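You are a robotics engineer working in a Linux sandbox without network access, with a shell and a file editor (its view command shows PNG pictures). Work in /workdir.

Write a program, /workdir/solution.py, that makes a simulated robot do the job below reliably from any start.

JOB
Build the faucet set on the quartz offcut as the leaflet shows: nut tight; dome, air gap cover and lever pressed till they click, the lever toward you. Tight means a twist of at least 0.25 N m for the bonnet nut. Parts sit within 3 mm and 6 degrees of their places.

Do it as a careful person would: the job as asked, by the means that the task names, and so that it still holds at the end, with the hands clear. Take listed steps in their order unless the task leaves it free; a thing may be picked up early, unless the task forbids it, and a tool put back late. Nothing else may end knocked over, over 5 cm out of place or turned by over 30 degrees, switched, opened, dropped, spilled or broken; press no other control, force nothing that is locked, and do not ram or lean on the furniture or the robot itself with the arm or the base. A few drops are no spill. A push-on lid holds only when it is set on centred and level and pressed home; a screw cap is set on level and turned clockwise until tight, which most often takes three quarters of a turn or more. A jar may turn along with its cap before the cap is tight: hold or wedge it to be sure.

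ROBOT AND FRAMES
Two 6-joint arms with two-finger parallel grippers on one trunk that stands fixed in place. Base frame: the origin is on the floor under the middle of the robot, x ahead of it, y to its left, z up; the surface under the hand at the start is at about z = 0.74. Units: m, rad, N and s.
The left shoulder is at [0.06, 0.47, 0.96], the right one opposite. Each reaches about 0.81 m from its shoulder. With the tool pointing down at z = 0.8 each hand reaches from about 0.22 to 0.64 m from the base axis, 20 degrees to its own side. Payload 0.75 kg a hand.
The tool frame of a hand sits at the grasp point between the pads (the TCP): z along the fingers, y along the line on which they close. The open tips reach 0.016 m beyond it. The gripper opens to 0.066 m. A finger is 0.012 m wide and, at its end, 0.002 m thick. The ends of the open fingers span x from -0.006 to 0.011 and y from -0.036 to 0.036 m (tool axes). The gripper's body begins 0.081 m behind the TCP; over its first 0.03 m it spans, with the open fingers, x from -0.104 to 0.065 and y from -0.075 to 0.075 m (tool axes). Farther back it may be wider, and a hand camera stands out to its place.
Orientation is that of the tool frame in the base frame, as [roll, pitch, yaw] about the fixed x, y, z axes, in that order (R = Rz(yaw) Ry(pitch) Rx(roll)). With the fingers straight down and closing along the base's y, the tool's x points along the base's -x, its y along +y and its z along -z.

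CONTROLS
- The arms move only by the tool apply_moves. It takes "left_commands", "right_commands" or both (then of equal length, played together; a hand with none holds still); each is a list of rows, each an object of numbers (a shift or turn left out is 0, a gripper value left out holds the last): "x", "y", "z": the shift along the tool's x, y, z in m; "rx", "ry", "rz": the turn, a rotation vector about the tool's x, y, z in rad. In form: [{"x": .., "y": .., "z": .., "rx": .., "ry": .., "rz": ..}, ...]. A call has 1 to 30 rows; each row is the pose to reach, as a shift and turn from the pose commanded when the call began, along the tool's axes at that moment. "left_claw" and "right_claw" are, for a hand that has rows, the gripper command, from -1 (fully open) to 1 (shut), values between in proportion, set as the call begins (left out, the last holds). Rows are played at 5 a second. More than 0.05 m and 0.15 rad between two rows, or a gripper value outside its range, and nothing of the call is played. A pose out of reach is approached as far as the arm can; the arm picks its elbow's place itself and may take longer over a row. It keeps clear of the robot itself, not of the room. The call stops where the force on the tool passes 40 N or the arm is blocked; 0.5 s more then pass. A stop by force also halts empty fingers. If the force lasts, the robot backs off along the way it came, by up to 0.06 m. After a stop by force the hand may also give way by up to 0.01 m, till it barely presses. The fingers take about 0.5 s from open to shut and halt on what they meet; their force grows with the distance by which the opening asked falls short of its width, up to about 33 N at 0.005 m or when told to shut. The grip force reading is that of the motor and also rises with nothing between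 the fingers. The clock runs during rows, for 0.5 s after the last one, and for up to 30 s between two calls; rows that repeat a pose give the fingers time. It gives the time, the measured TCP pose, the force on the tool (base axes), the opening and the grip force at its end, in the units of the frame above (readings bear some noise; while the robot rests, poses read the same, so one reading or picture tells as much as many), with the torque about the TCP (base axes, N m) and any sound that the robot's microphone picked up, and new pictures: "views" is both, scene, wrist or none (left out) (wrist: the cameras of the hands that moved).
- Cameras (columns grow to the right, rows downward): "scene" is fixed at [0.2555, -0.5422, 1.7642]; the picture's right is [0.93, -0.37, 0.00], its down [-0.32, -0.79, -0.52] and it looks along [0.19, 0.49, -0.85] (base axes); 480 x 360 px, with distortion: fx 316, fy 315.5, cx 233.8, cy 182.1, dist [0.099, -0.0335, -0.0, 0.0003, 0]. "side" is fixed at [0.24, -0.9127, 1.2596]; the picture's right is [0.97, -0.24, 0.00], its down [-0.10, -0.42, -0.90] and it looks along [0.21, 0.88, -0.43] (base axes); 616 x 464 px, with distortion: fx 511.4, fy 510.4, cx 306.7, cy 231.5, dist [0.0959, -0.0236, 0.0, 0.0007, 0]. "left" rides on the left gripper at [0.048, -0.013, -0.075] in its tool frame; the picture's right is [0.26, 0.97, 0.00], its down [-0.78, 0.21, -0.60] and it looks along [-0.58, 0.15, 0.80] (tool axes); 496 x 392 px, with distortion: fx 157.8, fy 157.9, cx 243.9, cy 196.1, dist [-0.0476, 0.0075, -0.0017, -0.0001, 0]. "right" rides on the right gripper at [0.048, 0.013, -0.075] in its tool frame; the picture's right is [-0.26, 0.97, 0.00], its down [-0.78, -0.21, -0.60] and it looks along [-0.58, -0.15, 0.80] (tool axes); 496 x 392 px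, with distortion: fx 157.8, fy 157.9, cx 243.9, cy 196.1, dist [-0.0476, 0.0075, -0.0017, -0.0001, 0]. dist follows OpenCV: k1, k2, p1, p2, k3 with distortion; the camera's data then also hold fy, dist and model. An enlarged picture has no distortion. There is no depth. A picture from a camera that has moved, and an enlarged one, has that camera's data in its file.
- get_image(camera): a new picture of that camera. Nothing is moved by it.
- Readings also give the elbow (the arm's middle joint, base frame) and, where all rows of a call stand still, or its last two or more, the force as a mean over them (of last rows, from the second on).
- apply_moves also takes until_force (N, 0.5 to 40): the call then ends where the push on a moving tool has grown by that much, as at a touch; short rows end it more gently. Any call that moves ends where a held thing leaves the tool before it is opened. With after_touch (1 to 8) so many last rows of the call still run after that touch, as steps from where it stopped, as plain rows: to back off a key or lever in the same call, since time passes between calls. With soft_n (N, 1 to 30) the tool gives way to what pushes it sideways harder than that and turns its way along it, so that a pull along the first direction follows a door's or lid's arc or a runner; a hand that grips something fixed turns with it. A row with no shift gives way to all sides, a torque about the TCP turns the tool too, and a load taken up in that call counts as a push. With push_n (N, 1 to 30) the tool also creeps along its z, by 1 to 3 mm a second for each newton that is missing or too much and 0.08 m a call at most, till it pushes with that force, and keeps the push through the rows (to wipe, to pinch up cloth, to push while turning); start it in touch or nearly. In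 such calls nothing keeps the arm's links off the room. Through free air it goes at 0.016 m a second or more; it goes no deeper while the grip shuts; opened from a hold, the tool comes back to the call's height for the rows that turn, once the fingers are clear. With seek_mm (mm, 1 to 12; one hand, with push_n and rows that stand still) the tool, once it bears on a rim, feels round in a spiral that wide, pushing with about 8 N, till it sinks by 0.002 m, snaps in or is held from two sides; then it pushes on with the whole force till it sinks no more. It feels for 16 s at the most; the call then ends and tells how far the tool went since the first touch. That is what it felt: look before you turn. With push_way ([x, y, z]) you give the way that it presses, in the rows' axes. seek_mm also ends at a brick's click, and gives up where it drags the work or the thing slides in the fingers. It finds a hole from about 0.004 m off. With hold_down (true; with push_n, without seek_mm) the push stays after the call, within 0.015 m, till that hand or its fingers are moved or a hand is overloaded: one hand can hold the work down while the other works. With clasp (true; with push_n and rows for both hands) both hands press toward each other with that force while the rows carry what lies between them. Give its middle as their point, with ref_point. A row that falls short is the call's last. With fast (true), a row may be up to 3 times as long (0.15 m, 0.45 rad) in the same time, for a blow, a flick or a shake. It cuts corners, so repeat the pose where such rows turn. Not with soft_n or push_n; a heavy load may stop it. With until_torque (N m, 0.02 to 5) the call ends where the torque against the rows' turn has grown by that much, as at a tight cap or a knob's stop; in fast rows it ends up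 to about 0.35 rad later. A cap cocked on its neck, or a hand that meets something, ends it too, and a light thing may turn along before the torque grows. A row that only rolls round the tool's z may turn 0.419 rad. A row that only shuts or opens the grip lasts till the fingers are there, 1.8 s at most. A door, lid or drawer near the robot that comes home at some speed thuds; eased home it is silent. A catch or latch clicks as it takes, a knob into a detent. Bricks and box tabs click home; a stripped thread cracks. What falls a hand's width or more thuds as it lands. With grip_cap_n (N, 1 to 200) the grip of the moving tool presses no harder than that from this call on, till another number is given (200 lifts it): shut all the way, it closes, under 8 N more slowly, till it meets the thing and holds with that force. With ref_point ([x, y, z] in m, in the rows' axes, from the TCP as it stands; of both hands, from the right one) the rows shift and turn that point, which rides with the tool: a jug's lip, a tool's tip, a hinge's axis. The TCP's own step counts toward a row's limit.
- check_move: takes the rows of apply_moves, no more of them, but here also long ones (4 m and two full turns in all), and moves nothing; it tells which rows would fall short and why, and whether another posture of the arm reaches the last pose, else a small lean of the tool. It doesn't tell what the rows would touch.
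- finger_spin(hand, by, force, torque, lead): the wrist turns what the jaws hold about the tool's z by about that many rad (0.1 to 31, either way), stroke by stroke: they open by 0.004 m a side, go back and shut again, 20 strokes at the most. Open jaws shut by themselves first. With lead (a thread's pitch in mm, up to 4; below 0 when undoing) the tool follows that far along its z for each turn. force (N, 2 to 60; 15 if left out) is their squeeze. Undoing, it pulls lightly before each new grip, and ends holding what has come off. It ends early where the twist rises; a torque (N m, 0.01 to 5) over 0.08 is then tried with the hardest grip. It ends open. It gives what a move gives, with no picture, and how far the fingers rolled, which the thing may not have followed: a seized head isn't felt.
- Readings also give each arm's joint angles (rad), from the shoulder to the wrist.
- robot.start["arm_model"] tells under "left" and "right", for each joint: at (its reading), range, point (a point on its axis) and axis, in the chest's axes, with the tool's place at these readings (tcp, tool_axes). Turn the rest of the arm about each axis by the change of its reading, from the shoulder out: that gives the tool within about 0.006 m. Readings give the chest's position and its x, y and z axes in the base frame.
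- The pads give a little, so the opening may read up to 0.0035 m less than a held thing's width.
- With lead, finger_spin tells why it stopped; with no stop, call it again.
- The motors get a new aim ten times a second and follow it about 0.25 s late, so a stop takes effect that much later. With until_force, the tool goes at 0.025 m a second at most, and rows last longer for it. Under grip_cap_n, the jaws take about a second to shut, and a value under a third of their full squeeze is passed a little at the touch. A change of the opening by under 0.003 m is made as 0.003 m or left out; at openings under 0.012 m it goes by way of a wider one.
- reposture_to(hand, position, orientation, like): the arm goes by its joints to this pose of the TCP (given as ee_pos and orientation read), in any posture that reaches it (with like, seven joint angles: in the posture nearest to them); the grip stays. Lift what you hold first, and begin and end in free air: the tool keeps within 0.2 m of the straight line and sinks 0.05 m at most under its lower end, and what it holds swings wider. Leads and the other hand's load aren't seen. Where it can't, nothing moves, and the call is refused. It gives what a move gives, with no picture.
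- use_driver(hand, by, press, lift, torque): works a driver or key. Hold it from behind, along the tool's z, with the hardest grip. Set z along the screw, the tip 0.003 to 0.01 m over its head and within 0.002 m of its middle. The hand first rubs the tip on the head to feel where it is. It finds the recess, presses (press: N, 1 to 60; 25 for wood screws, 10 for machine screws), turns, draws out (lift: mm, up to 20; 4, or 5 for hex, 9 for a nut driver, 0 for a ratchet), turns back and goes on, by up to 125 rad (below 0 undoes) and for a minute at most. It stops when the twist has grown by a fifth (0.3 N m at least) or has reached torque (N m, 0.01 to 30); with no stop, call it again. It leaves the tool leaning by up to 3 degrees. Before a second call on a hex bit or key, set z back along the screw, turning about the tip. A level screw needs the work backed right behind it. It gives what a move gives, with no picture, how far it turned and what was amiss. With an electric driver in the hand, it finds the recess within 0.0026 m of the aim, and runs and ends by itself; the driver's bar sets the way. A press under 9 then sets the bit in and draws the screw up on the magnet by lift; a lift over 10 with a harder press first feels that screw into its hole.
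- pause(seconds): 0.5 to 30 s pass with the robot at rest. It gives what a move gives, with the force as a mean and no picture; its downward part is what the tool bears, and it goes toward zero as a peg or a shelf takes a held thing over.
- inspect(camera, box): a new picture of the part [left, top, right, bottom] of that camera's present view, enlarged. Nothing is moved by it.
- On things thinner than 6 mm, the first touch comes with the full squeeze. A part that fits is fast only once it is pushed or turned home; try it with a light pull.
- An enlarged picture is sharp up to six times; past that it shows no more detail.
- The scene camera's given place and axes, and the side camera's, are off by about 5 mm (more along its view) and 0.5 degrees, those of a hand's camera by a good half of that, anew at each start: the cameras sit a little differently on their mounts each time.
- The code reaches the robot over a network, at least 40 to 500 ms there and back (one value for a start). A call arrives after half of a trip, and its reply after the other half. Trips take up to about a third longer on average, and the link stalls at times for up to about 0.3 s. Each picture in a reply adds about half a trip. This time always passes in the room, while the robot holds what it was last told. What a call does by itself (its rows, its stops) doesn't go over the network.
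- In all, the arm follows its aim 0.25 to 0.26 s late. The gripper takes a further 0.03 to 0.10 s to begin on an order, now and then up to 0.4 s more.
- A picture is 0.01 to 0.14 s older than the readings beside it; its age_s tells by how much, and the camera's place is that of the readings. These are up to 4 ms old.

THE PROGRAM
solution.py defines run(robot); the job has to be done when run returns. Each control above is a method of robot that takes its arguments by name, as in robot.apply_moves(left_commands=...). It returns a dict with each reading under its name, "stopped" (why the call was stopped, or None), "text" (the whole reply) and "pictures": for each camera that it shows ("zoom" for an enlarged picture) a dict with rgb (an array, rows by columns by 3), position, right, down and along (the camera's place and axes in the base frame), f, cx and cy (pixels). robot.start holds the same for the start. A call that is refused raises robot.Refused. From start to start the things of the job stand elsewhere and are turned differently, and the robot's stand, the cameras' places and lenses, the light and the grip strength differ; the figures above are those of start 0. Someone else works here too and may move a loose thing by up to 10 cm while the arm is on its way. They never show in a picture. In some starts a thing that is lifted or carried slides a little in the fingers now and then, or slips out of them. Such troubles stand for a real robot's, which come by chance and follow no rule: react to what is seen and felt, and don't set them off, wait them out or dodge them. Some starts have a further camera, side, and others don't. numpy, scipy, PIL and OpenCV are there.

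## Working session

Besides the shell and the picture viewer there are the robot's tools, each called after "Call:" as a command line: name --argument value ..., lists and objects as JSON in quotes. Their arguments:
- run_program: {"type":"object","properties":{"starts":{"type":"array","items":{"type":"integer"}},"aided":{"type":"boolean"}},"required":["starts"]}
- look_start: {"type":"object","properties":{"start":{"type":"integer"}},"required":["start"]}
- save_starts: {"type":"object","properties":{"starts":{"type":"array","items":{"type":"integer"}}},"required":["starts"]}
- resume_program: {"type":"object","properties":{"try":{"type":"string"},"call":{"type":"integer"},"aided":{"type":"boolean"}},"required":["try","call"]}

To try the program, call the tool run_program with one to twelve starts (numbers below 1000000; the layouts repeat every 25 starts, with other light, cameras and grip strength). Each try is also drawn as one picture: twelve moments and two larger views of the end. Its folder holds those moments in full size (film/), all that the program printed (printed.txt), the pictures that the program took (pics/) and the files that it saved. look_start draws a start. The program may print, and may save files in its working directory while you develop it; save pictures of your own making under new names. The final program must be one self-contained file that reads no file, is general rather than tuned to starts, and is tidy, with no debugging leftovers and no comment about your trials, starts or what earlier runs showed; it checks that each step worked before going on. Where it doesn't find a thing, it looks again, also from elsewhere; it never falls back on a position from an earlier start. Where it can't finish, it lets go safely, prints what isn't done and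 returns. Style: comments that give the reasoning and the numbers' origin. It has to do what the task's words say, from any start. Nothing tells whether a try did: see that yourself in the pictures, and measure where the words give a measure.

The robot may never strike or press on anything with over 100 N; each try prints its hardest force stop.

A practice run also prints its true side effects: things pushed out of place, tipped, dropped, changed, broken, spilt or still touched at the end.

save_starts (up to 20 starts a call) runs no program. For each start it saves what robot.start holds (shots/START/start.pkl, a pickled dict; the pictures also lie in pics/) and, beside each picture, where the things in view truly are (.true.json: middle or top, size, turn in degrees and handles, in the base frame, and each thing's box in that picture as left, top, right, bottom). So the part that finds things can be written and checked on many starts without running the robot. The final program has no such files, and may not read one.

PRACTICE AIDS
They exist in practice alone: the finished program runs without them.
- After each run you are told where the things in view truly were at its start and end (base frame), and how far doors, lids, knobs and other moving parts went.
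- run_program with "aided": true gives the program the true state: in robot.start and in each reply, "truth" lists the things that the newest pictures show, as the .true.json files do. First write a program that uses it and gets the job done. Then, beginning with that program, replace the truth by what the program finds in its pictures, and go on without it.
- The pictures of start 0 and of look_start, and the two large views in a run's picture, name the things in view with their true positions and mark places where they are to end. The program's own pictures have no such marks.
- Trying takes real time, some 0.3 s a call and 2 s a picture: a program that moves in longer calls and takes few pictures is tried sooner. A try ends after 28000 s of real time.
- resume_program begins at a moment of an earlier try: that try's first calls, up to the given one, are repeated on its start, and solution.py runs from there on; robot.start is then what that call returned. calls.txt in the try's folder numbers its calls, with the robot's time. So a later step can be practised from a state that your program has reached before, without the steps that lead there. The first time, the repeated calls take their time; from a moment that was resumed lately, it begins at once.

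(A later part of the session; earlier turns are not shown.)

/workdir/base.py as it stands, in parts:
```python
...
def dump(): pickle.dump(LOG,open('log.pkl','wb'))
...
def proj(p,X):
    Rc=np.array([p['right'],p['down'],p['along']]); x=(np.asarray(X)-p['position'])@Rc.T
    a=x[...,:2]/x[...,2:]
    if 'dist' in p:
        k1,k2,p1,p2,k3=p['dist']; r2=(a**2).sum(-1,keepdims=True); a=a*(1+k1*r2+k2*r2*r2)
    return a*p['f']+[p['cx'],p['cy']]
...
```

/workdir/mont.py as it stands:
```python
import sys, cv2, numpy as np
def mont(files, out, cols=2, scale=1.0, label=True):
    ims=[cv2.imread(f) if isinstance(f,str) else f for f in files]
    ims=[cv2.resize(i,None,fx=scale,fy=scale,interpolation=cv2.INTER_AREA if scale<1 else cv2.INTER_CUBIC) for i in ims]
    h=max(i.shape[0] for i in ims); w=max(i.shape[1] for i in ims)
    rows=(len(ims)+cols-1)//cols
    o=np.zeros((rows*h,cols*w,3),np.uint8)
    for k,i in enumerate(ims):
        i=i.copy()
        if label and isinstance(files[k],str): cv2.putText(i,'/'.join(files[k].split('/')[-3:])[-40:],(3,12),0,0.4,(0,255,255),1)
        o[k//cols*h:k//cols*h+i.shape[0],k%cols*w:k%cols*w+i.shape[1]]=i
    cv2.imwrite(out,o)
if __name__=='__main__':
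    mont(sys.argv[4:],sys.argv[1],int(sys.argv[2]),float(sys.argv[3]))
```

```bash
mkdir -p /workdir/src; cd /workdir; cat > src/a_geometry.py <<'EOF'
import cv2
import numpy as np
from scipy.spatial import ConvexHull
from scipy.spatial.transform import Rotation

MM = 0.001
DEG = np.pi / 180
X, Y, Z = np.eye(3)


# ----------------------------------------------------------------------------
# Poses: 4x4 matrices, in metres
# ----------------------------------------------------------------------------

def rot(vector):
    return Rotation.from_rotvec(np.asarray(vector, float)).as_matrix()


def rotvec(R):
    return Rotation.from_matrix(R[..., :3, :3]).as_rotvec()


def pose(p=(0, 0, 0), R=np.eye(3)):
    T = np.eye(4)
    T[:3, :3], T[:3, 3] = R, p
    return T


def inverse(T):
    return pose(-T[:3, :3].T @ T[:3, 3], T[:3, :3].T)


def apply(T, points):
    return np.asarray(points) @ T[:3, :3].T + T[:3, 3]


def moved(T, shift=(0, 0, 0), turn=(0, 0, 0)):
    """T shifted, and turned about its own origin, both along the outer axes."""
    return pose(T[:3, 3] + shift, rot(turn) @ T[:3, :3])


def difference(A, B):
    """The shift and turn that bring B to A, as six numbers."""
    return np.r_[A[:3, 3] - B[:3, 3], rotvec(A[:3, :3] @ B[:3, :3].T)]


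def norm(v):
    return np.linalg.norm(v, axis=-1)


def unit(v):
    v = np.asarray(v, float)
    return v / np.maximum(norm(v)[..., None], 1e-12)


def wrap(angle):
    return (angle + np.pi) % (2 * np.pi) - np.pi


def bearing(v):
    return np.arctan2(v[..., 1], v[..., 0])


def swing(a, b):
    """The smallest turn, as a rotation vector, that brings direction a to b."""
    axis = np.cross(a, b)
    if norm(axis) < 1e-9:
        return np.pi * unit(np.cross(a, [0.6, 0.8, 0.1])) * (np.dot(a, b) < 0)
    return unit(axis) * np.arctan2(norm(axis), np.dot(a, b))


def angle_between(a, b):
    return np.arccos(np.clip(np.sum(unit(a) * unit(b), -1), -1, 1))


EOF
cat > src/b_shapes.py <<'EOF'
# ----------------------------------------------------------------------------
# Solids: what a camera can see of them and what a hand can bump into
# ----------------------------------------------------------------------------

def spaced(a, b, step):
    """Points about a step apart along the line from a to b."""
    n = max(1, int(round(norm(b - a) / step)))
    return a + (b - a) * ((np.arange(n) + 0.5) / n)[:, None]


def edge_rows(points, tangent, normal_a, normal_b, crease):
    """Edge samples: place, direction, both faces' normals, and how plainly the
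    edge shows where it isn't part of the outline (0 to 1)."""
    columns = [np.broadcast_to(c, points.shape) for c in (points, tangent, normal_a, normal_b)]
    return np.column_stack(columns + [np.full(len(points), float(crease))])


class Turned:
    """A solid of revolution. The profile lists (radius, height[, crease]) in
    mm with the material on its left; one that doesn't end on the axis closes
    on itself."""

    def __init__(self, material, profile, at=(0, 0, 0), axis=Z, step=2 * MM):
        self.material = material
        self.frame = pose(np.array(at) * MM, rot(swing(Z, unit(axis))))
        closed = profile[0][0] > 0
        crease = [p[2] if len(p) > 2 else 0 for p in profile]
        corners = np.array([p[:2] for p in profile], float) * MM
        self.a = corners if closed else corners[:-1]
        self.b = np.roll(corners, -1, 0)[:len(self.a)]
        flat = unit(self.b - self.a)[:, ::-1] * [1, -1]
        self.radius = norm(corners).max()

        def ring(r, z, count, phase=0.0):
            t = (np.arange(count) + phase) * 2 * np.pi / count
            return np.column_stack([r * np.cos(t), r * np.sin(t), np.full(count, z)])

        edges, skin = [], []
        for i, (r, z) in enumerate(corners):
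            if r > 0:
                n = max(16, int(2 * np.pi * r / step))
                edges.append(edge_rows(ring(r, z, n), ring(1, 0, n, n / 4), ring(*flat[i - 1], n),
                                       ring(*flat[i], n), crease[i]))
        for a, b, normal in zip(self.a, self.b, flat):
            # 64 facets keep the outline within 0.12 % of the radius.
            for r, z in spaced(a, b, step) if abs(normal[0]) > 0.05 else ():
                edges.append(edge_rows(ring(r, z, 64), ring(*unit(b - a), 64), ring(*normal, 64, -0.5),
                                       ring(*normal, 64, 0.5), 0))
            for r, z in spaced(a, b, 1.5 * step):
                n = max(4, int(2 * np.pi * r / (1.5 * step)))
                skin.append(np.hstack([ring(r, z, n), ring(*normal, n)]))
        self.edges, self.skin = np.vstack(edges), np.vstack(skin)
        for table in self.edges, self.skin:
            for k in range(0, table.shape[1] - 2, 3):
                table[:, k:k + 3] = table[:, k:k + 3] @ self.frame[:3, :3].T
            table[:, :3] += self.frame[:3, 3]
        self.middle = self.frame[:3, 3]

    def hit(self, origin, rays):
        """The multiple of each ray at which it first meets the solid."""
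        o, d = (origin - self.middle) @ self.frame[:3, :3], rays @ self.frame[:3, :3]
        rise = self.b[:, 1] - self.a[:, 1]
        rise = np.where(np.abs(rise) < 2e-5, 2e-5, rise)     # a flat face as a very blunt cone
        slope = (self.b[:, 0] - self.a[:, 0]) / rise
        r0, dr = self.a[:, 0] + slope * (o[2] - self.a[:, 1]), slope * d[:, 2:]
        A = (d[:, :2] ** 2).sum(1)[:, None] - dr ** 2
        B = (d[:, :2] @ o[:2])[:, None] - r0 * dr
        square = B * B - A * (o[:2] @ o[:2] - r0 ** 2)
        root, A = np.sqrt(np.maximum(square, 0)), np.where(A == 0, 1e-18, A)
        best = np.full(len(d), np.inf)
        for t in (-B - root) / A, (-B + root) / A:
            along = (o[2] + t * d[:, 2:] - self.a[:, 1]) / rise
            best = np.minimum(best, np.where((square >= 0) & (along >= 0) & (along <= 1) & (t > 0), t, np.inf).min(1))
        return best


class Hull:
    """The convex hull of corners given in mm."""

    def __init__(self, material, corners, crease=1.0, step=2 * MM):
        self.material = material
        hull = ConvexHull(np.array(corners, float) * MM)
        self.corners = hull.points[hull.vertices]
        self.planes = np.unique(hull.equations.round(7) + 0.0, axis=0)
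        self.middle = self.corners.mean(0)
        self.radius = norm(self.corners - self.middle).max()
        edges, skin = [], []
        for i, (facet, neighbours) in enumerate(zip(hull.simplices, hull.neighbors)):
            normal = hull.equations[i, :3]
            for k, j in enumerate(neighbours):
                bend = angle_between(normal, hull.equations[j, :3])
                if j > i and bend > 1e-3:
                    a, b = hull.points[np.delete(facet, k)]
                    edges.append(edge_rows(spaced(a, b, step), unit(b - a), normal, hull.equations[j, :3],
                                           crease * (bend > 30 * DEG)))
            a, b, c = hull.points[facet]
            for u, v in zip(spaced(a, b, 1.5 * step), spaced(c, b, 1.5 * step * norm(b - c) / norm(b - a))):
                line = spaced(u, v, 1.5 * step)
                skin.append(np.hstack([line, np.broadcast_to(normal, line.shape)]))
        self.edges, self.skin = np.vstack(edges), np.vstack(skin)

    def hit(self, origin, rays):
        rate = rays @ self.planes[:, :3].T
        t = -(self.planes[:, :3] @ origin + self.planes[:, 3]) / np.where(rate == 0, 1e-18, rate)
        enter, leave = np.where(rate < 0, t, -np.inf).max(1), np.where(rate >= 0, t, np.inf).min(1)
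        return np.where((enter <= leave) & (enter > 0), enter, np.inf)


def block(material, xs, ys, zs, **options):
    return Hull(material, [(x, y, z) for x in xs for y in ys for z in zs], **options)


def rod(material, radius, start, end):
    way = np.subtract(end, start)
    return Turned(material, [(0, 0), (radius, 0), (radius, norm(way)), (0, norm(way))], start, way)


class Shape:
    """Solids that move as one."""

    def __init__(self, *solids):
        self.solids = solids
        self.edges = np.vstack([s.edges for s in solids])
        self.skin = np.vstack([s.skin for s in solids])
        self.materials = np.concatenate([[s.material] * len(s.skin) for s in solids])
        self.edge_materials = np.concatenate([[s.material] * len(s.edges) for s in solids])
        self.hull = self.edges[ConvexHull(self.edges[:, :3]).vertices, :3]
        self.middle = (self.hull.min(0) + self.hull.max(0)) / 2
        self.radius = norm(self.hull - self.middle).max()

    def hit(self, T, origin, rays):
        origin, rays = (origin - T[:3, 3]) @ T[:3, :3], rays @ T[:3, :3]
        best, directions = np.full(len(rays), np.inf), unit(rays)
        for solid in self.solids:
            to = solid.middle - origin
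            near = np.flatnonzero(to @ to - (directions @ to) ** 2 < solid.radius ** 2)
            if len(near):
                best[near] = np.minimum(best[near], solid.hit(origin, rays[near]))
        return best


def unhidden(eye, points, scene):
    """Which points can be seen from the eye past a list of (shape, pose)."""
    clear = np.ones(len(points), bool)
    for shape, T in scene:
        clear[clear] = shape.hit(T, eye, points[clear] - eye) > 1
    return clear


EOF
cat > src/d_vision.py <<'EOF'
# ----------------------------------------------------------------------------
# Pictures, and fitting a solid's edges to them
# ----------------------------------------------------------------------------

def sample(image, pixels):
    """The image's values at pixels (..., 2), interpolated."""
    flat = pixels.reshape(-1, 2).astype(np.float32)
    padded = np.vstack([flat, np.zeros((-len(flat) % 512 or 512, 2), np.float32)]).reshape(-1, 512, 2)
    values = cv2.remap(image, padded, None, cv2.INTER_LINEAR, borderMode=cv2.BORDER_REPLICATE)
    return values.reshape(-1, *image.shape[2:])[:len(flat)].reshape(pixels.shape[:-1] + image.shape[2:])


class Picture:
    """An enlarged (hence undistorted) picture. Its pose has x to the right, y
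    down and z along the view; `scene` lists what may hide other things."""

    def __init__(self, data):
        self.rgb = data["rgb"]
        self.f, self.centre = data["f"], np.array([data["cx"], data["cy"]])
        self.size = np.array(self.rgb.shape[1::-1])
        axes = np.column_stack([data["right"], data["down"], data["along"]])
        self.T = pose(data["position"], Rotation.from_matrix(axes).as_matrix())
        self.scene = []
        # Logarithms make contrast independent of the exposure. Shadows change
        # only the first channel, so the two colour channels count for more.
        r, g, b = np.moveaxis(np.log(cv2.GaussianBlur(self.rgb.astype(np.float32), (0, 0), 1.0) + 12), 2, 0)
        self.tones = np.dstack([(r + g + b) / 3, r - b, g - (r + b) / 2])
        weighted = cv2.GaussianBlur(self.tones * np.float32([1, 1.5, 1.5]), (0, 0), 0.6)
        self.dx = cv2.Sobel(weighted, cv2.CV_32F, 1, 0, scale=1 / 8)
        self.dy = cv2.Sobel(weighted, cv2.CV_32F, 0, 1, scale=1 / 8)

    @property
    def eye(self):
        return self.T[:3, 3]

    def project(self, points):
        local = (points - self.eye) @ self.T[:3, :3]
        return self.centre + self.f * local[..., :2] / np.maximum(local[..., 2:], 1e-4)

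    def rays(self, pixels):
        flat = (pixels - self.centre) / self.f
        return np.concatenate([flat, np.ones_like(flat[..., :1])], -1) @ self.T[:3, :3].T

    def inside(self, pixels, border=2):
        return np.all((pixels > border) & (pixels < self.size - 1 - border), -1)

    def contour(self, shape, T, limit=500):
        """The shape's visible edges: points, pixels, unit normals in the
        picture (outward on the outline), weights and rows in shape.edges."""
        E = shape.edges
        to_eye = (self.eye - T[:3, 3]) @ T[:3, :3] - E[:, :3]
        front_a, front_b = (np.einsum("ij,ij->i", to_eye, E[:, k:k + 3]) > 0 for k in (6, 9))
        weight = np.where(front_a != front_b, np.maximum(E[:, 12], 0.7), E[:, 12] * front_a)
        rows = np.flatnonzero(weight > 0)
        rows = rows[self.inside(self.project(apply(T, E[rows, :3])))]
        rows = rows[::1 + len(rows) // (2 * limit)]
        outward = unit(E[rows, 6:9] + E[rows, 9:12]) @ T[:3, :3].T
        points = apply(T, E[rows, :3])
        # Lifted off its own surface, so that this can't hide it.
        clear = unhidden(self.eye, points + 0.2 * MM * outward + 0.5 * MM * unit(self.eye - points),
                         [(shape, T)] + self.scene)
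        rows, points, outward = rows[clear], points[clear], outward[clear]
        pixels = self.project(points)
        along = unit(self.project(points + 1e-4 * E[rows, 3:6] @ T[:3, :3].T) - pixels)
        normals = along[:, ::-1] * [1, -1]
        flipped = np.einsum("ij,ij->i", normals, self.project(points + 1e-4 * outward) - pixels) < 0
        return points, pixels, np.where(flipped[:, None], -normals, normals), weight[rows], rows

    def edges_across(self, pixels, normals, reach):
        """Along each normal, the offsets of the edges that run square to it,
        and their strengths from 0 to 1."""
        offsets = np.arange(-reach - 1, reach + 2)
        at = pixels[:, None] + offsets[:, None] * normals[:, None]
        dx, dy = sample(self.dx, at), sample(self.dy, at)
        nx, ny = normals[:, 0, None, None], normals[:, 1, None, None]
        across, along = norm(dx * nx + dy * ny), norm(dy * nx - dx * ny)
        before, here, after = across[:, :-2], across[:, 1:-1], across[:, 2:]
        peak = (here >= before) & (here > after) & self.inside(at[:, 1:-1], 1)
        # Grain gives about 0.005 a pixel, chrome's side against the board 0.02.
        square = np.maximum(here - 2 * along[:, 1:-1], 0)
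        strength = peak * square / (here + 0.02)
        fraction = 0.5 * (before - after) / np.minimum(before - 2 * here + after, -1e-9)
        keep = np.argsort(-strength, 1)[:, :6]
        return (np.take_along_axis(offsets[1:-1] + np.clip(fraction, -0.5, 0.5), keep, 1),
                np.take_along_axis(strength, keep, 1))

    def motion(self, points, normals, pivot):
        """Pixels along the normals for a small shift and turn about the pivot."""
        local = (points - self.eye) @ self.T[:3, :3]
        g = np.column_stack([normals, -np.einsum("ij,ij->i", normals, local[:, :2]) / local[:, 2]])
        g = (g * self.f / local[:, 2:]) @ self.T[:3, :3].T
        return np.hstack([g, np.cross(points - pivot, g)])

    def support(self, shape, T, width=1.5):
        """How much of the shape's contour lies on edges (0 to 1), and how many
        samples of it are in sight."""
        _, pixels, normals, weight, _ = self.contour(shape, T)
        if len(pixels) < 8:
            return 0.0, len(pixels)
        offsets, strength = self.edges_across(pixels, normals, int(3 * width))
        found = (strength * np.exp(-0.5 * (offsets / width) ** 2)).max(1)
        return float(found @ weight / weight.sum()), len(pixels)


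def doubt(shift, turn):
    """Information matrix for standard deviations (a number or one an axis)."""
    return np.diag(1 / np.r_[np.broadcast_to(shift, 3), np.broadcast_to(turn, 3)] ** 2)


def fit(pictures, shape, T, prior, widths=(8, 4, 2, 1.2), expected=None):
    """Moves the pose T till the shape's contours lie on the pictures' edges.

    Each contour point is drawn to the edges near it, within a width (pixels)
    that shrinks round by round; the prior ties the pose to the expected one.
    Returns the pose and its information matrix.
    """
    expected = T if expected is None else expected
    information = prior
    for width in widths:
        parts = []
        for picture in pictures:
            points, pixels, normals, weight, _ = picture.contour(shape, T)
            if len(points):
                # Neighbouring samples share their errors: a picture counts as 60 of them.
                parts.append((picture.motion(points, normals, T[:3, 3]), weight * min(1, 60 / weight.sum()),
                              *picture.edges_across(pixels, normals, int(2.5 * width) + 2)))
        if not parts:
            break
        J, weight, offsets, strength = (np.concatenate(column) for column in zip(*parts))
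        away, step = difference(T, expected), np.zeros(6)
        for w in np.linspace(width, max(0.55 * width, 1.0), 6):
            pull = strength ** 2 * np.exp(-0.5 * ((offsets - (J @ step)[:, None]) / w) ** 2)
            total = pull.sum(1)
            trust = weight * total / (total + 0.12) / (0.5 * w) ** 2
            information = prior + J.T @ (trust[:, None] * J)
            step = np.linalg.solve(information, J.T @ (trust * (pull * offsets).sum(1) / (total + 1e-9)) - prior @ away)
        T = moved(T, step[:3], step[3:])
    return T, information


EOF
cat > dev.py <<'EOF'
import glob,pickle,sys,time,json
for _f in sorted(glob.glob('/workdir/src/*.py')):
    exec(compile(open(_f).read(),_f,'exec'))
from mont import mont
np.set_printoptions(precision=3,suppress=True,linewidth=200)
def draw(pic,items,scale=2,text='',im=None,crop=None):
    im=cv2.resize(cv2.cvtColor(pic.rgb,cv2.COLOR_RGB2BGR),None,fx=scale,fy=scale,interpolation=cv2.INTER_CUBIC)
    cols=[(0,0,255),(0,255,0),(255,0,255),(255,255,0),(0,160,255),(255,0,0)]
    for k,(sh,T) in enumerate(items):
        _,px,nr,w,_=pic.contour(sh,T,limit=3000)
        for u in (px+0.5)*scale-0.5: cv2.circle(im,(int(u[0]*8),int(u[1]*8)),6,cols[k%6],-1,cv2.LINE_AA,3)
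    if text: cv2.putText(im,text,(3,14),0,0.5,(0,255,255),1)
    return im
def load(run):
    L=pickle.load(open(f'/workdir/runs/{run}/log.pkl','rb')); out=[]
    for d in L:
        p=Picture(d); p.d=d; out.append(p)
    return out
def grid(pic,O,U,V,ur,vr,ppm=8,text=''):
    """picture resampled on the plane O+uU+vV (mm), with a grid"""
    u=np.arange(ur[0],ur[1],1/ppm); v=np.arange(vr[1],vr[0],-1/ppm)
    P=O+MM*(u[None,:,None]*U+v[:,None,None]*V)
    im=cv2.remap(cv2.cvtColor(pic.rgb,cv2.COLOR_RGB2BGR),pic.project(P).astype(np.float32),None,cv2.INTER_CUBIC); o=im.copy()
    for a in range(int(np.ceil(ur[0]/5))*5,int(ur[1]),5):
        x=int(round((a-ur[0])*ppm)); cv2.line(o,(x,0),(x,im.shape[0]),(0,0,255) if a%10==0 else (255,128,0),1)
    for a in range(int(np.ceil(vr[0]/5))*5,int(vr[1]),5):
        y=int(round((vr[1]-a)*ppm)); cv2.line(o,(0,y),(im.shape[1],y),(0,0,255) if a%10==0 else (255,128,0),1)
    im=cv2.addWeighted(im,0.7,o,0.3,0)
    for a in range(int(np.ceil(ur[0]/10))*10,int(ur[1]),10): cv2.putText(im,str(a),(int((a-ur[0])*ppm)+1,im.shape[0]-3),0,0.35,(0,255,255),1)
    for a in range(int(np.ceil(vr[0]/10))*10,int(vr[1]),10): cv2.putText(im,str(a),(1,int((vr[1]-a)*ppm)-1),0,0.35,(0,255,255),1)
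    cv2.putText(im,text,(30,12),0,0.45,(0,255,255),1)
    return im
EOF
cat > t.py <<'EOF'
from dev import *
L=load('006_start3'); p=[p for p in L if p.d['tag']=='quartz offcut'][0]
L2=load('006_start2'); p2=[p for p in L2 if p.d['tag']=='quartz offcut'][0]
L3=load('006_start10'); p3=[p for p in L3 if p.d['tag']=='quartz offcut'][0]
S=Shape(block('q',(-60,60),(-140,140),(-20,0),step=5*MM),rod('b',22,(0,0,0),(0,0,81)),rod('b',18,(0,90,0),(0,90,40)),rod('b',20,(0,-90,0),(0,-90,14)))
T=pose([0.525,-0.015,0.802])
L4=load('006_start4'); p4=[p for p in L4 if p.d['tag']=='quartz offcut'][0]
mont([draw(q,[(S,T)],1) for q in (p,p3,p4)],'v/a.png',3)
EOF
python3 t.py
```

```text
(no output)
```

View /workdir/v/a.png

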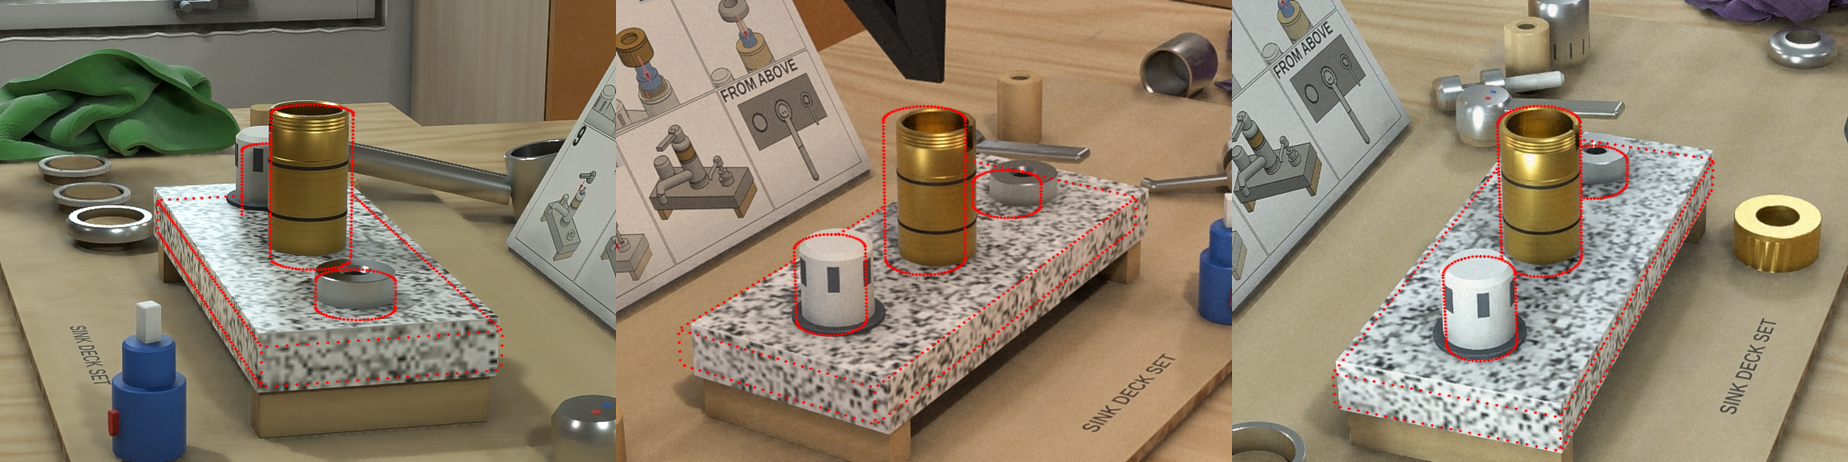

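```bash
cd /workdir; cat >> dev.py <<'EOF'
from scipy.spatial import cKDTree
def coarse(pic,sh,T,reach=30,step=2):
    """shift across the view that puts the contour on edges"""
    _,px,nr,w,_=pic.contour(sh,T,limit=150)
    g=np.mgrid[-reach:reach+1:step,-reach:reach+1:step].reshape(2,-1).T
    dx=cv2.GaussianBlur(pic.dx,(0,0),1.5); dy=cv2.GaussianBlur(pic.dy,(0,0),1.5)
    at=px[None]+g[:,None]; a=sample(dx,at); b=sample(dy,at)
    nx,ny=nr[None,:,0,None],nr[None,:,1,None]
    ac=norm(a*nx+b*ny); al=norm(b*nx-a*ny)
    s=((ac-al)/(ac+al+0.015)*pic.inside(at))@w
    d=g[s.argmax()]; c=apply(T,sh.middle); z=(c-pic.eye)@pic.T[:3,2]
    return moved(T,pic.T[:3,:2]@d*z/pic.f)
def shapefit(build,P,free,obs,widths=(4,3,2,1.5,1.2),sig=1.0):
    """obs: list of [pic,T,prior,T0]"""
    P=dict(P)
    for width in widths:
        sh=build(P); pert=[]
        for k in free:
            Q=dict(P); Q[k]+=0.002; s2=build(Q)
            i=cKDTree(np.c_[s2.edges[:,:3],1e-3*(s2.edges[:,6:9]+s2.edges[:,9:12])]).query(np.c_[sh.edges[:,:3],1e-3*(sh.edges[:,6:9]+sh.edges[:,9:12])])[1]
            d=(s2.edges[i,:3]-sh.edges[:,:3])/0.002; d[norm(d)>0.01]=0; pert.append(d)
        n=len(obs); m=len(free); rowsJ=[];W=[];O=[];S=[]
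        H0=np.zeros((6*n+m,)*2); g0=np.zeros(6*n+m)
        for a,(pic,T,prior,T0) in enumerate(obs):
            pts,px,nr,w,rows=pic.contour(sh,T,limit=1000)
            J=np.zeros((len(pts),6*n+m)); Jp=pic.motion(pts,nr,T[:3,3]); J[:,6*a:6*a+6]=Jp
            for b,d in enumerate(pert): J[:,6*n+b]=np.sum(Jp[:,:3]*(d[rows]@T[:3,:3].T),1)
            o,s=pic.edges_across(px,nr,int(2.5*width)+2); rowsJ.append(J);W.append(w*min(1,150/w.sum()));O.append(o);S.append(s)
            H0[6*a:6*a+6,6*a:6*a+6]=prior; g0[6*a:6*a+6]=prior@difference(T,T0)
        H0[6*n:,6*n:]=np.eye(m)/sig**2
        J,W,O,S=map(np.concatenate,(rowsJ,W,O,S)); st=np.zeros(6*n+m)
        for w in np.linspace(width,max(1,0.6*width),6):
            pull=S**2*np.exp(-0.5*((O-(J@st)[:,None])/w)**2); tot=pull.sum(1); tr=W*tot/(tot+0.12)/(0.5*w)**2
            H=H0+J.T@(tr[:,None]*J); st=np.linalg.solve(H,J.T@(tr*(pull*O).sum(1)/(tot+1e-9))-g0)
        for a,o in enumerate(obs): o[1]=moved(o[1],st[6*a:6*a+3],st[6*a+3:6*a+6])
        for b,k in enumerate(free): P[k]+=st[6*n+b]
    sd=np.sqrt(np.diag(np.linalg.inv(H))[6*n:])
    print(' '.join(f'{k}={P[k]:.2f}({s:.2f})' for k,s in zip(free,sd)))
    return P
EOF
cat > t.py <<'EOF'
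from dev import *
def build(P):
    g=lambda k:P[k]
    R=g('R');H=g('H')
    body=Turned('brass',[(0,0),(R,0,1),(R,g('o1')-g('ow'),1),(R,g('o1')+g('ow'),1),(R,g('o2')-g('ow'),1),(R,g('o2')+g('ow'),1),(R,H-g('c'),0),(R-g('c'),H,.7),(g('ri')+g('ci'),H,.5),(g('ri'),H-g('ci'),1),(g('ri'),45),(0,45)],step=3*MM)
    gap=Turned('white',[(0,0),(g('fr'),0,1),(g('fr'),g('fh'),.5),(g('gr'),g('fh'),1),(g('gr'),g('gh')-g('gc'),.5),(g('gr')-g('gc'),g('gh'),.5),(0,g('gh'))],at=(0,g('gy'),0),step=3*MM)
    fl=Turned('chrome',[(0,0),(g('sr'),0,1),(g('sr'),g('sh'),1),(g('sc'),g('sh'),1),(g('sb'),g('sh')-g('sd'),1),(g('sb'),1),(0,1)],at=(0,g('sy'),0),step=3*MM)
    return Shape(block('q',(-60,60),(-140,140),(-g('t'),0),step=5*MM),body,gap,fl)
P=dict(R=21.5,H=76,o1=15,o2=43,ow=1,c=1,ri=18,ci=1,fr=24,fh=2,gr=18.5,gh=39,gc=3,gy=90,sr=18,sh=12,sc=8,sb=5.5,sd=2.5,sy=-90,t=30)
T0=pose([0.525,-0.015,0.807]); S=build(P)
obs=[]
for r in('006_start3','006_start4','006_start10'):
    for p in load(r):
        if p.d['tag'] in('quartz offcut',):
            pr=doubt(0.007,0.01); T=coarse(p,S,T0); T,_=fit([p],S,T,pr,(6,4,3),T0); obs.append([p,T,pr,T0]); print(r,p.support(S,T),difference(T,T0)*1000)
for p in load('005_start0'):
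    if p.d['tag']=='station':
        pr=doubt(0.01,0.06); T=coarse(p,S,T0,40); T,_=fit([p],S,T,pr,(12,8,6,4,3),T0); obs.append([p,T,pr,T0]); print(p.support(S,T),difference(T,T0)*1000)
pickle.dump([(o[1]) for o in obs],open('st_poses.pkl','wb'))
mont([draw(o[0],[(S,o[1])],1) for o in obs[:3]+obs[3::2]],'v/a.png',3)
EOF
time python3 t.py
```

```text
006_start3 (0.4047589261691898, 656) [-2.651 -1.479  3.291  5.521  5.583  2.211]
006_start4 (0.3355480492778544, 753) [ 1.239 -5.831 -0.806 -0.711  6.74   0.596]
006_start10 (0.3102353053344768, 758) [-7.161 -1.873  1.041 -8.507  6.529 -3.529]
(0.3405711005721457, 701) [ -7.599  12.655  -9.198  56.306  47.585 -56.524]
(0.2512686915931495, 661) [ -5.211  16.13   -6.211  72.831  45.55  -34.129]
(0.2800279320178213, 700) [ -0.758  19.489  -4.191 101.327  36.249 -10.313]
(0.4009436800406428, 481) [ -8.381   5.594  -5.845  36.077  36.717 -73.125]
(0.22122272311992133, 649) [ -2.46   17.68   -7.379  86.419 -57.322 -48.965]
(0.29044850937562267, 707) [ -1.04   19.226  -2.818 104.518  43.293  -7.068]
(0.3241282130213016, 731) [  2.254  -0.419  -1.437 -25.323 -19.486   1.659]
(0.2668807816393945, 687) [  0.691   7.554  -5.403 -19.591   0.987  36.114]
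(0.33013333763047703, 521) [ -2.738   4.329  -9.013 -37.777  -3.384  19.67 ]
(0.26750630950880555, 704) [  0.667   6.384   4.413  -4.279 -21.982  18.628]
(0.25232657823574933, 681) [ -6.905   8.506  -0.946 -27.452  -0.51   21.929]
(0.27494195873925426, 737) [  3.823   4.541   4.704  -8.186 -27.398   6.564]
real	0m2.761s
user	0m2.193s
sys	0m0.493s
```

View /workdir/v/a.png

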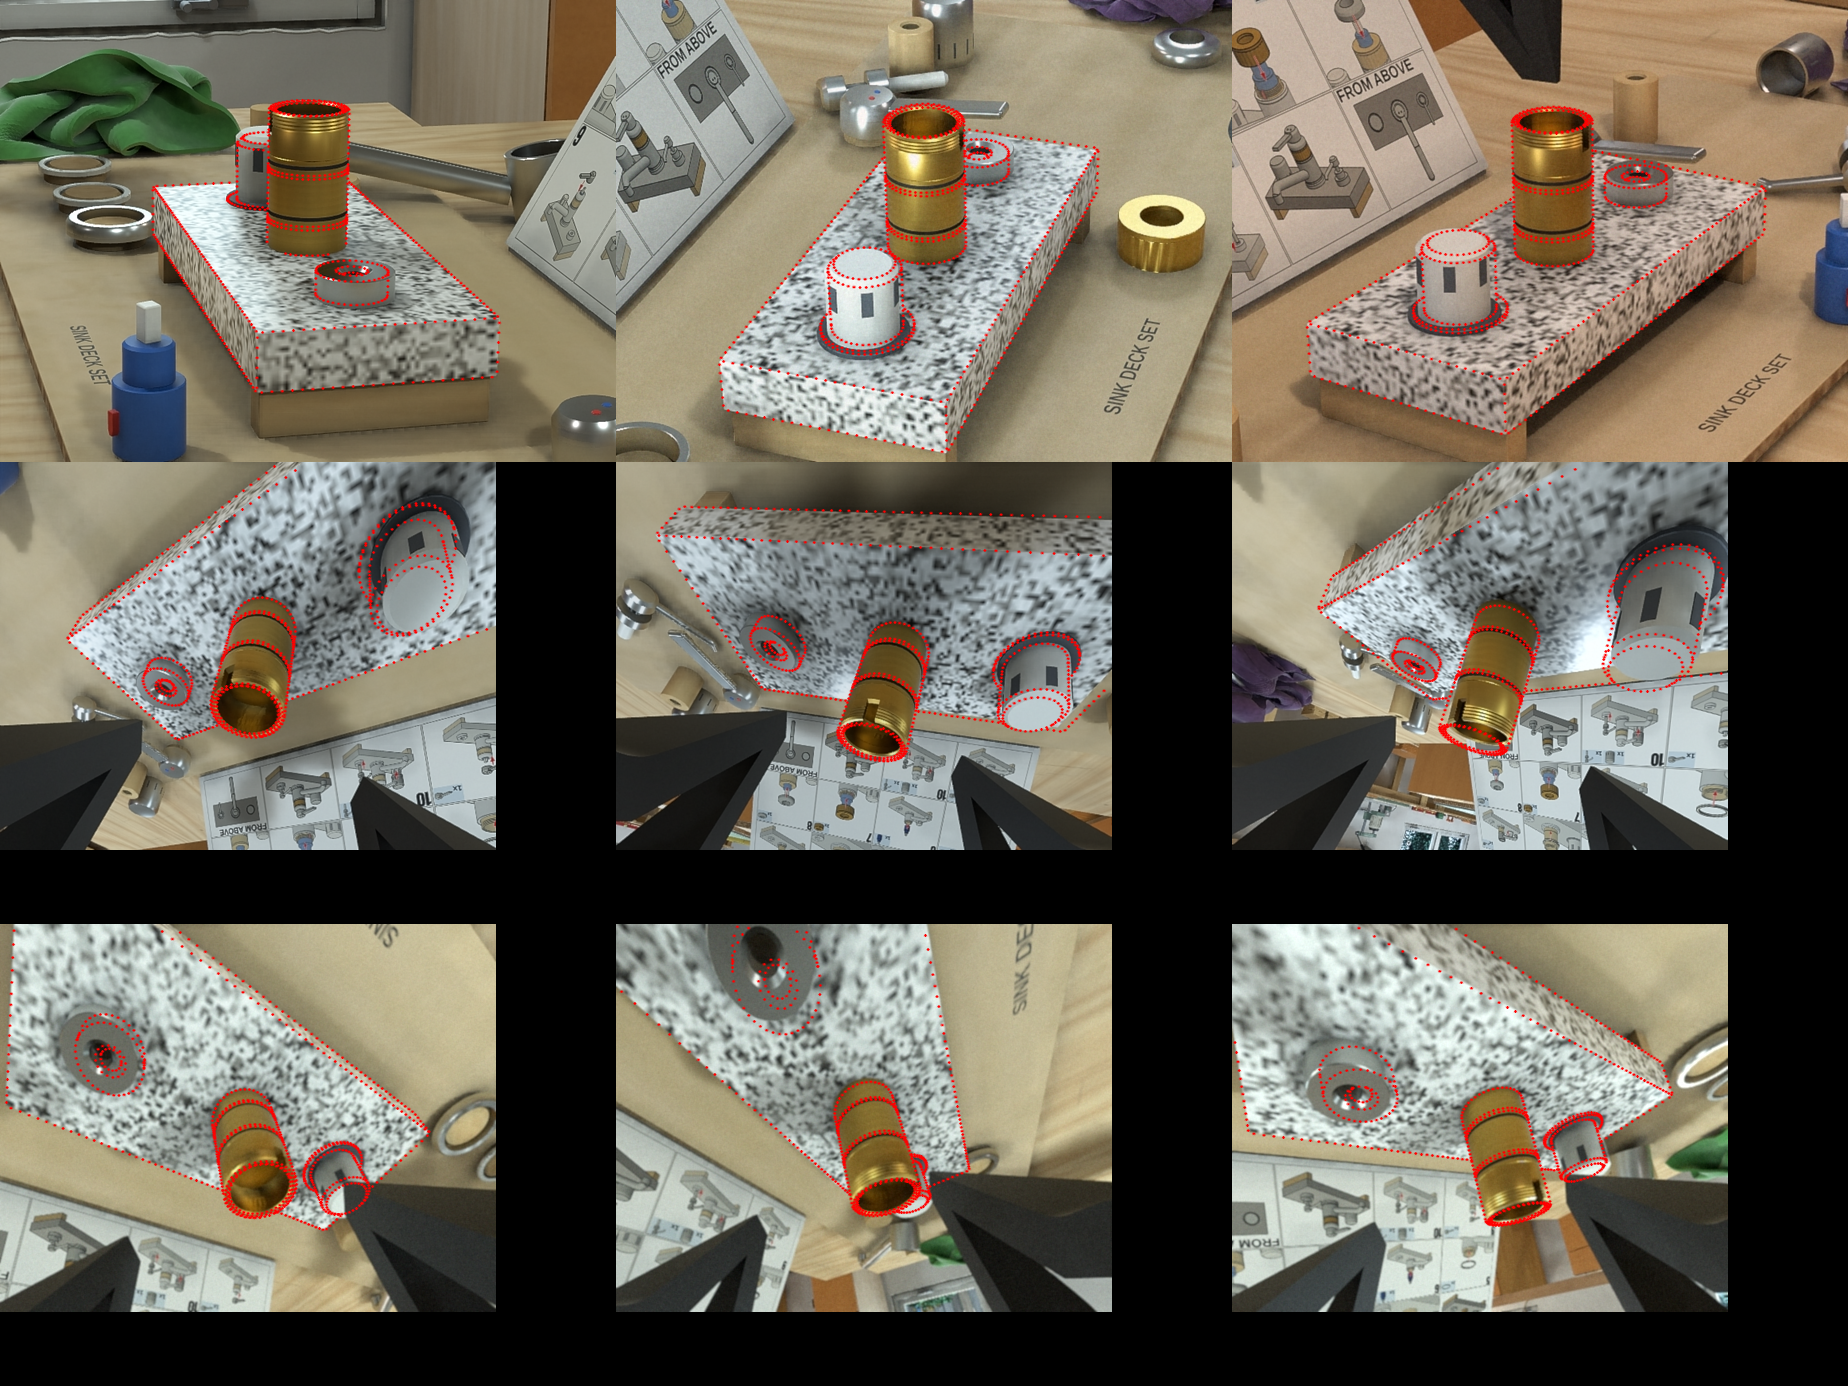

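```bash
cd /workdir; python3 - <<'EOF'
s=open('t.py').read()
s=s.replace("o1=15,o2=43","o1=21,o2=50").replace("gy=90","gy=95").replace("sy=-90","sy=-95").replace("R=21.5","R=21")
s=s[:s.index("pickle.dump")]+'''
free=[k for k in P if k not in('H','c','ci','sd')]
P=shapefit(build,P,free,obs,(6,5,4,3,2)); S=build(P)
for o in obs:
    c=[fit([o[0]],S,moved(o[1],np.random.randn(3)*0.002*k,np.random.randn(3)*0.03*k),o[2],(10,6,4,2),o[3])[0] for k in(0,1,1,1,1,1,1)]
    o[1]=max(c,key=lambda T:o[0].support(S,T)[0])
L=load('005_start0')
for i,j in((6,1),(7,0),(23,9)):
    p=L[i]; o=obs[3+j]; pr=doubt(0.01,0.06); T=o[1]
    c=[fit([p],S,coarse(p,S,moved(T,np.random.randn(3)*0.003,np.random.randn(3)*0.01),50),pr,(12,8,6,4,3),T)[0] for k in range(8)]
    T=max(c,key=lambda T:p.support(S,T)[0]); obs.append([p,T,pr,T0])
P=shapefit(build,P,list(P),obs,(3,2,2,1.5,1.2),0.5); S=build(P)
for o in obs:
    p=o[0]; E=T0@inverse(o[1]); cam=p.d['cam']
    if cam=='side': print(p.support(S,o[1])); continue
    r=p.d['read']; Tr=pose(r[cam+'_ee_pos'],Rotation.from_euler('xyz',r[cam+'_orientation']).as_matrix())
    d=difference(E@Tr,Tr); print(cam,round(p.support(S,o[1])[0],2),(d[:3]*1000).round(1),(d[3:]/DEG).round(2),'tool',(d[:3]@Tr[:3,:3]*1000).round(1),(d[3:]@Tr[:3,:3]/DEG).round(2),np.array(r[cam+'_joint angles'])[[0,1,3,4,5,6]].round(2))
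mont([draw(o[0],[(S,o[1])],1.3) for o in obs[-3:]],'v/a.png',3)
'''
open('t.py','w').write(s)
EOF
time python3 t.py | tail -20
```

```text
R=20.71(0.03) o1=18.97(0.08) o2=48.73(0.07) ow=0.10(0.04) ri=17.09(0.04) fr=23.73(0.05) fh=2.78(0.09) gr=18.59(0.04) gh=39.23(0.08) gc=-0.16(0.06) gy=94.87(0.06) sr=19.57(0.04) sh=14.01(0.07) sc=8.26(0.07) sb=5.99(0.08) sy=-94.96(0.07) t=29.66(0.09)
R=20.73(0.02) H=75.31(0.05) o1=18.24(0.11) o2=48.66(0.11) ow=-0.00(0.07) c=3.52(0.03) ri=17.24(0.02) ci=0.02(0.03) fr=23.81(0.03) fh=2.99(0.06) gr=18.55(0.02) gh=39.20(0.07) gc=-0.04(0.03) gy=94.94(0.05) sr=19.38(0.03) sh=14.14(0.05) sc=8.57(0.02) sb=6.03(0.02) sd=2.64(0.06) sy=-94.89(0.05) t=29.73(0.07)
(0.5453838328689028, 620)
(0.5078217528003924, 727)
(0.5108803581544313, 737)
left 0.5 [ 0.4 -6.9  4.7] [-2.97 -1.79  3.1 ] tool [-6.7 -4.4 -2.2] [-0.55 -3.4  -3.13] [ 0.78  0.64  0.96  0.02  1.14 -0.04]
left 0.5 [-0.5 -7.4  6.5] [-3.49 -1.52  2.5 ] tool [-7.7 -5.5 -3. ] [-0.14 -3.55 -2.84] [ 0.78  0.63  1.22  0.01  0.76 -0.03]
left 0.53 [-4.4 -8.7  5.4] [-4.62 -1.45  1.27] tool [-1.5 -9.7 -5.4] [ 2.73 -2.76 -3.17] [ 0.93  0.68  1.09 -0.39  0.94  0.78]
left 0.55 [ 2.3 -5.6  3.2] [-1.57 -1.42  3.98] tool [-6.8  0.8  0.5] [-2.91 -1.89 -2.87] [ 0.65  0.75  0.97  0.4   1.   -0.81]
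left 0.52 [-2.4 -7.1  9.3] [-4.23 -0.93  1.58] tool [-9.1 -6.6 -3.9] [ 0.42 -3.69 -2.73] [ 0.77  0.4   1.71  0.1   0.23 -0.12]
left 0.54 [-5.4 -8.1  4.3] [-4.8  -1.91  1.12] tool [ 2.3 -8.1 -6.5] [ 3.49 -1.96 -3.46] [ 1.02  0.78  0.86 -0.49  1.23  1.12]
right 0.46 [ 3.  -2.8  2.2] [ 1.32  1.78 -0.1 ] tool [-0.9 -4.1 -2. ] [-2.03  0.34  0.85] [ 0.75  0.62  0.97  0.01  1.2  -0.03]
right 0.42 [ 4.  -5.3  2.3] [ 1.21  1.47 -0.99] tool [-0.5 -6.6 -2.4] [-1.08  0.2   1.85] [ 0.75  0.54  1.35  0.03  0.7  -0.05]
right 0.5 [ 4.5 -2.9  5. ] [ 1.49  0.92 -0.79] tool [-1.3 -5.2 -5. ] [-0.71 -1.15  1.37] [ 0.6   0.66  1.13  0.41  0.94 -0.85]
right 0.5 [ 2.4 -6.6 -0.7] [ 0.81  2.16 -0.84] tool [-0.  -7.   0.9] [-0.74  1.87  1.42] [ 0.9   0.6   1.24 -0.41  0.89  0.82]
right 0.42 [ 5.6 -8.6  1.8] [ 1.05  0.96 -1.73] tool [  0.1 -10.1  -2.8] [ 0.25 -0.07  2.23] [ 0.74  0.35  1.8   0.14  0.2  -0.15]
right 0.47 [ 1.6 -6.  -0.7] [ 0.98  2.51 -0.13] tool [-1.3 -6.   1.4] [-0.77  2.53  0.51] [ 0.95  0.75  0.86 -0.38  1.28  1.04]
left 0.56 [ 2.4 -8.5  1.6] [-3.63 -1.83  2.01] tool [-7.6 -4.2  2.3] [ 0.1  -3.89 -2.33] [ 0.78  0.74  0.88  0.02  1.02 -0.03]
left 0.61 [ 0.8 -5.4  2.8] [-2.73 -2.7   2.86] tool [-4.8 -3.6 -1.5] [-0.52 -3.83 -2.83] [ 0.69  0.74  0.99  0.01  1.13 -0.03]
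right 0.35 [ 1.  -4.6 -0. ] [ 2.32  0.06 -4.39] tool [ 2.1 -4.2 -0.4] [-0.96 -1.44  4.65] [ 0.65  0.81  0.89  0.01  1.25 -0.03]
real	0m21.335s
user	0m17.484s
sys	0m0.900s
```

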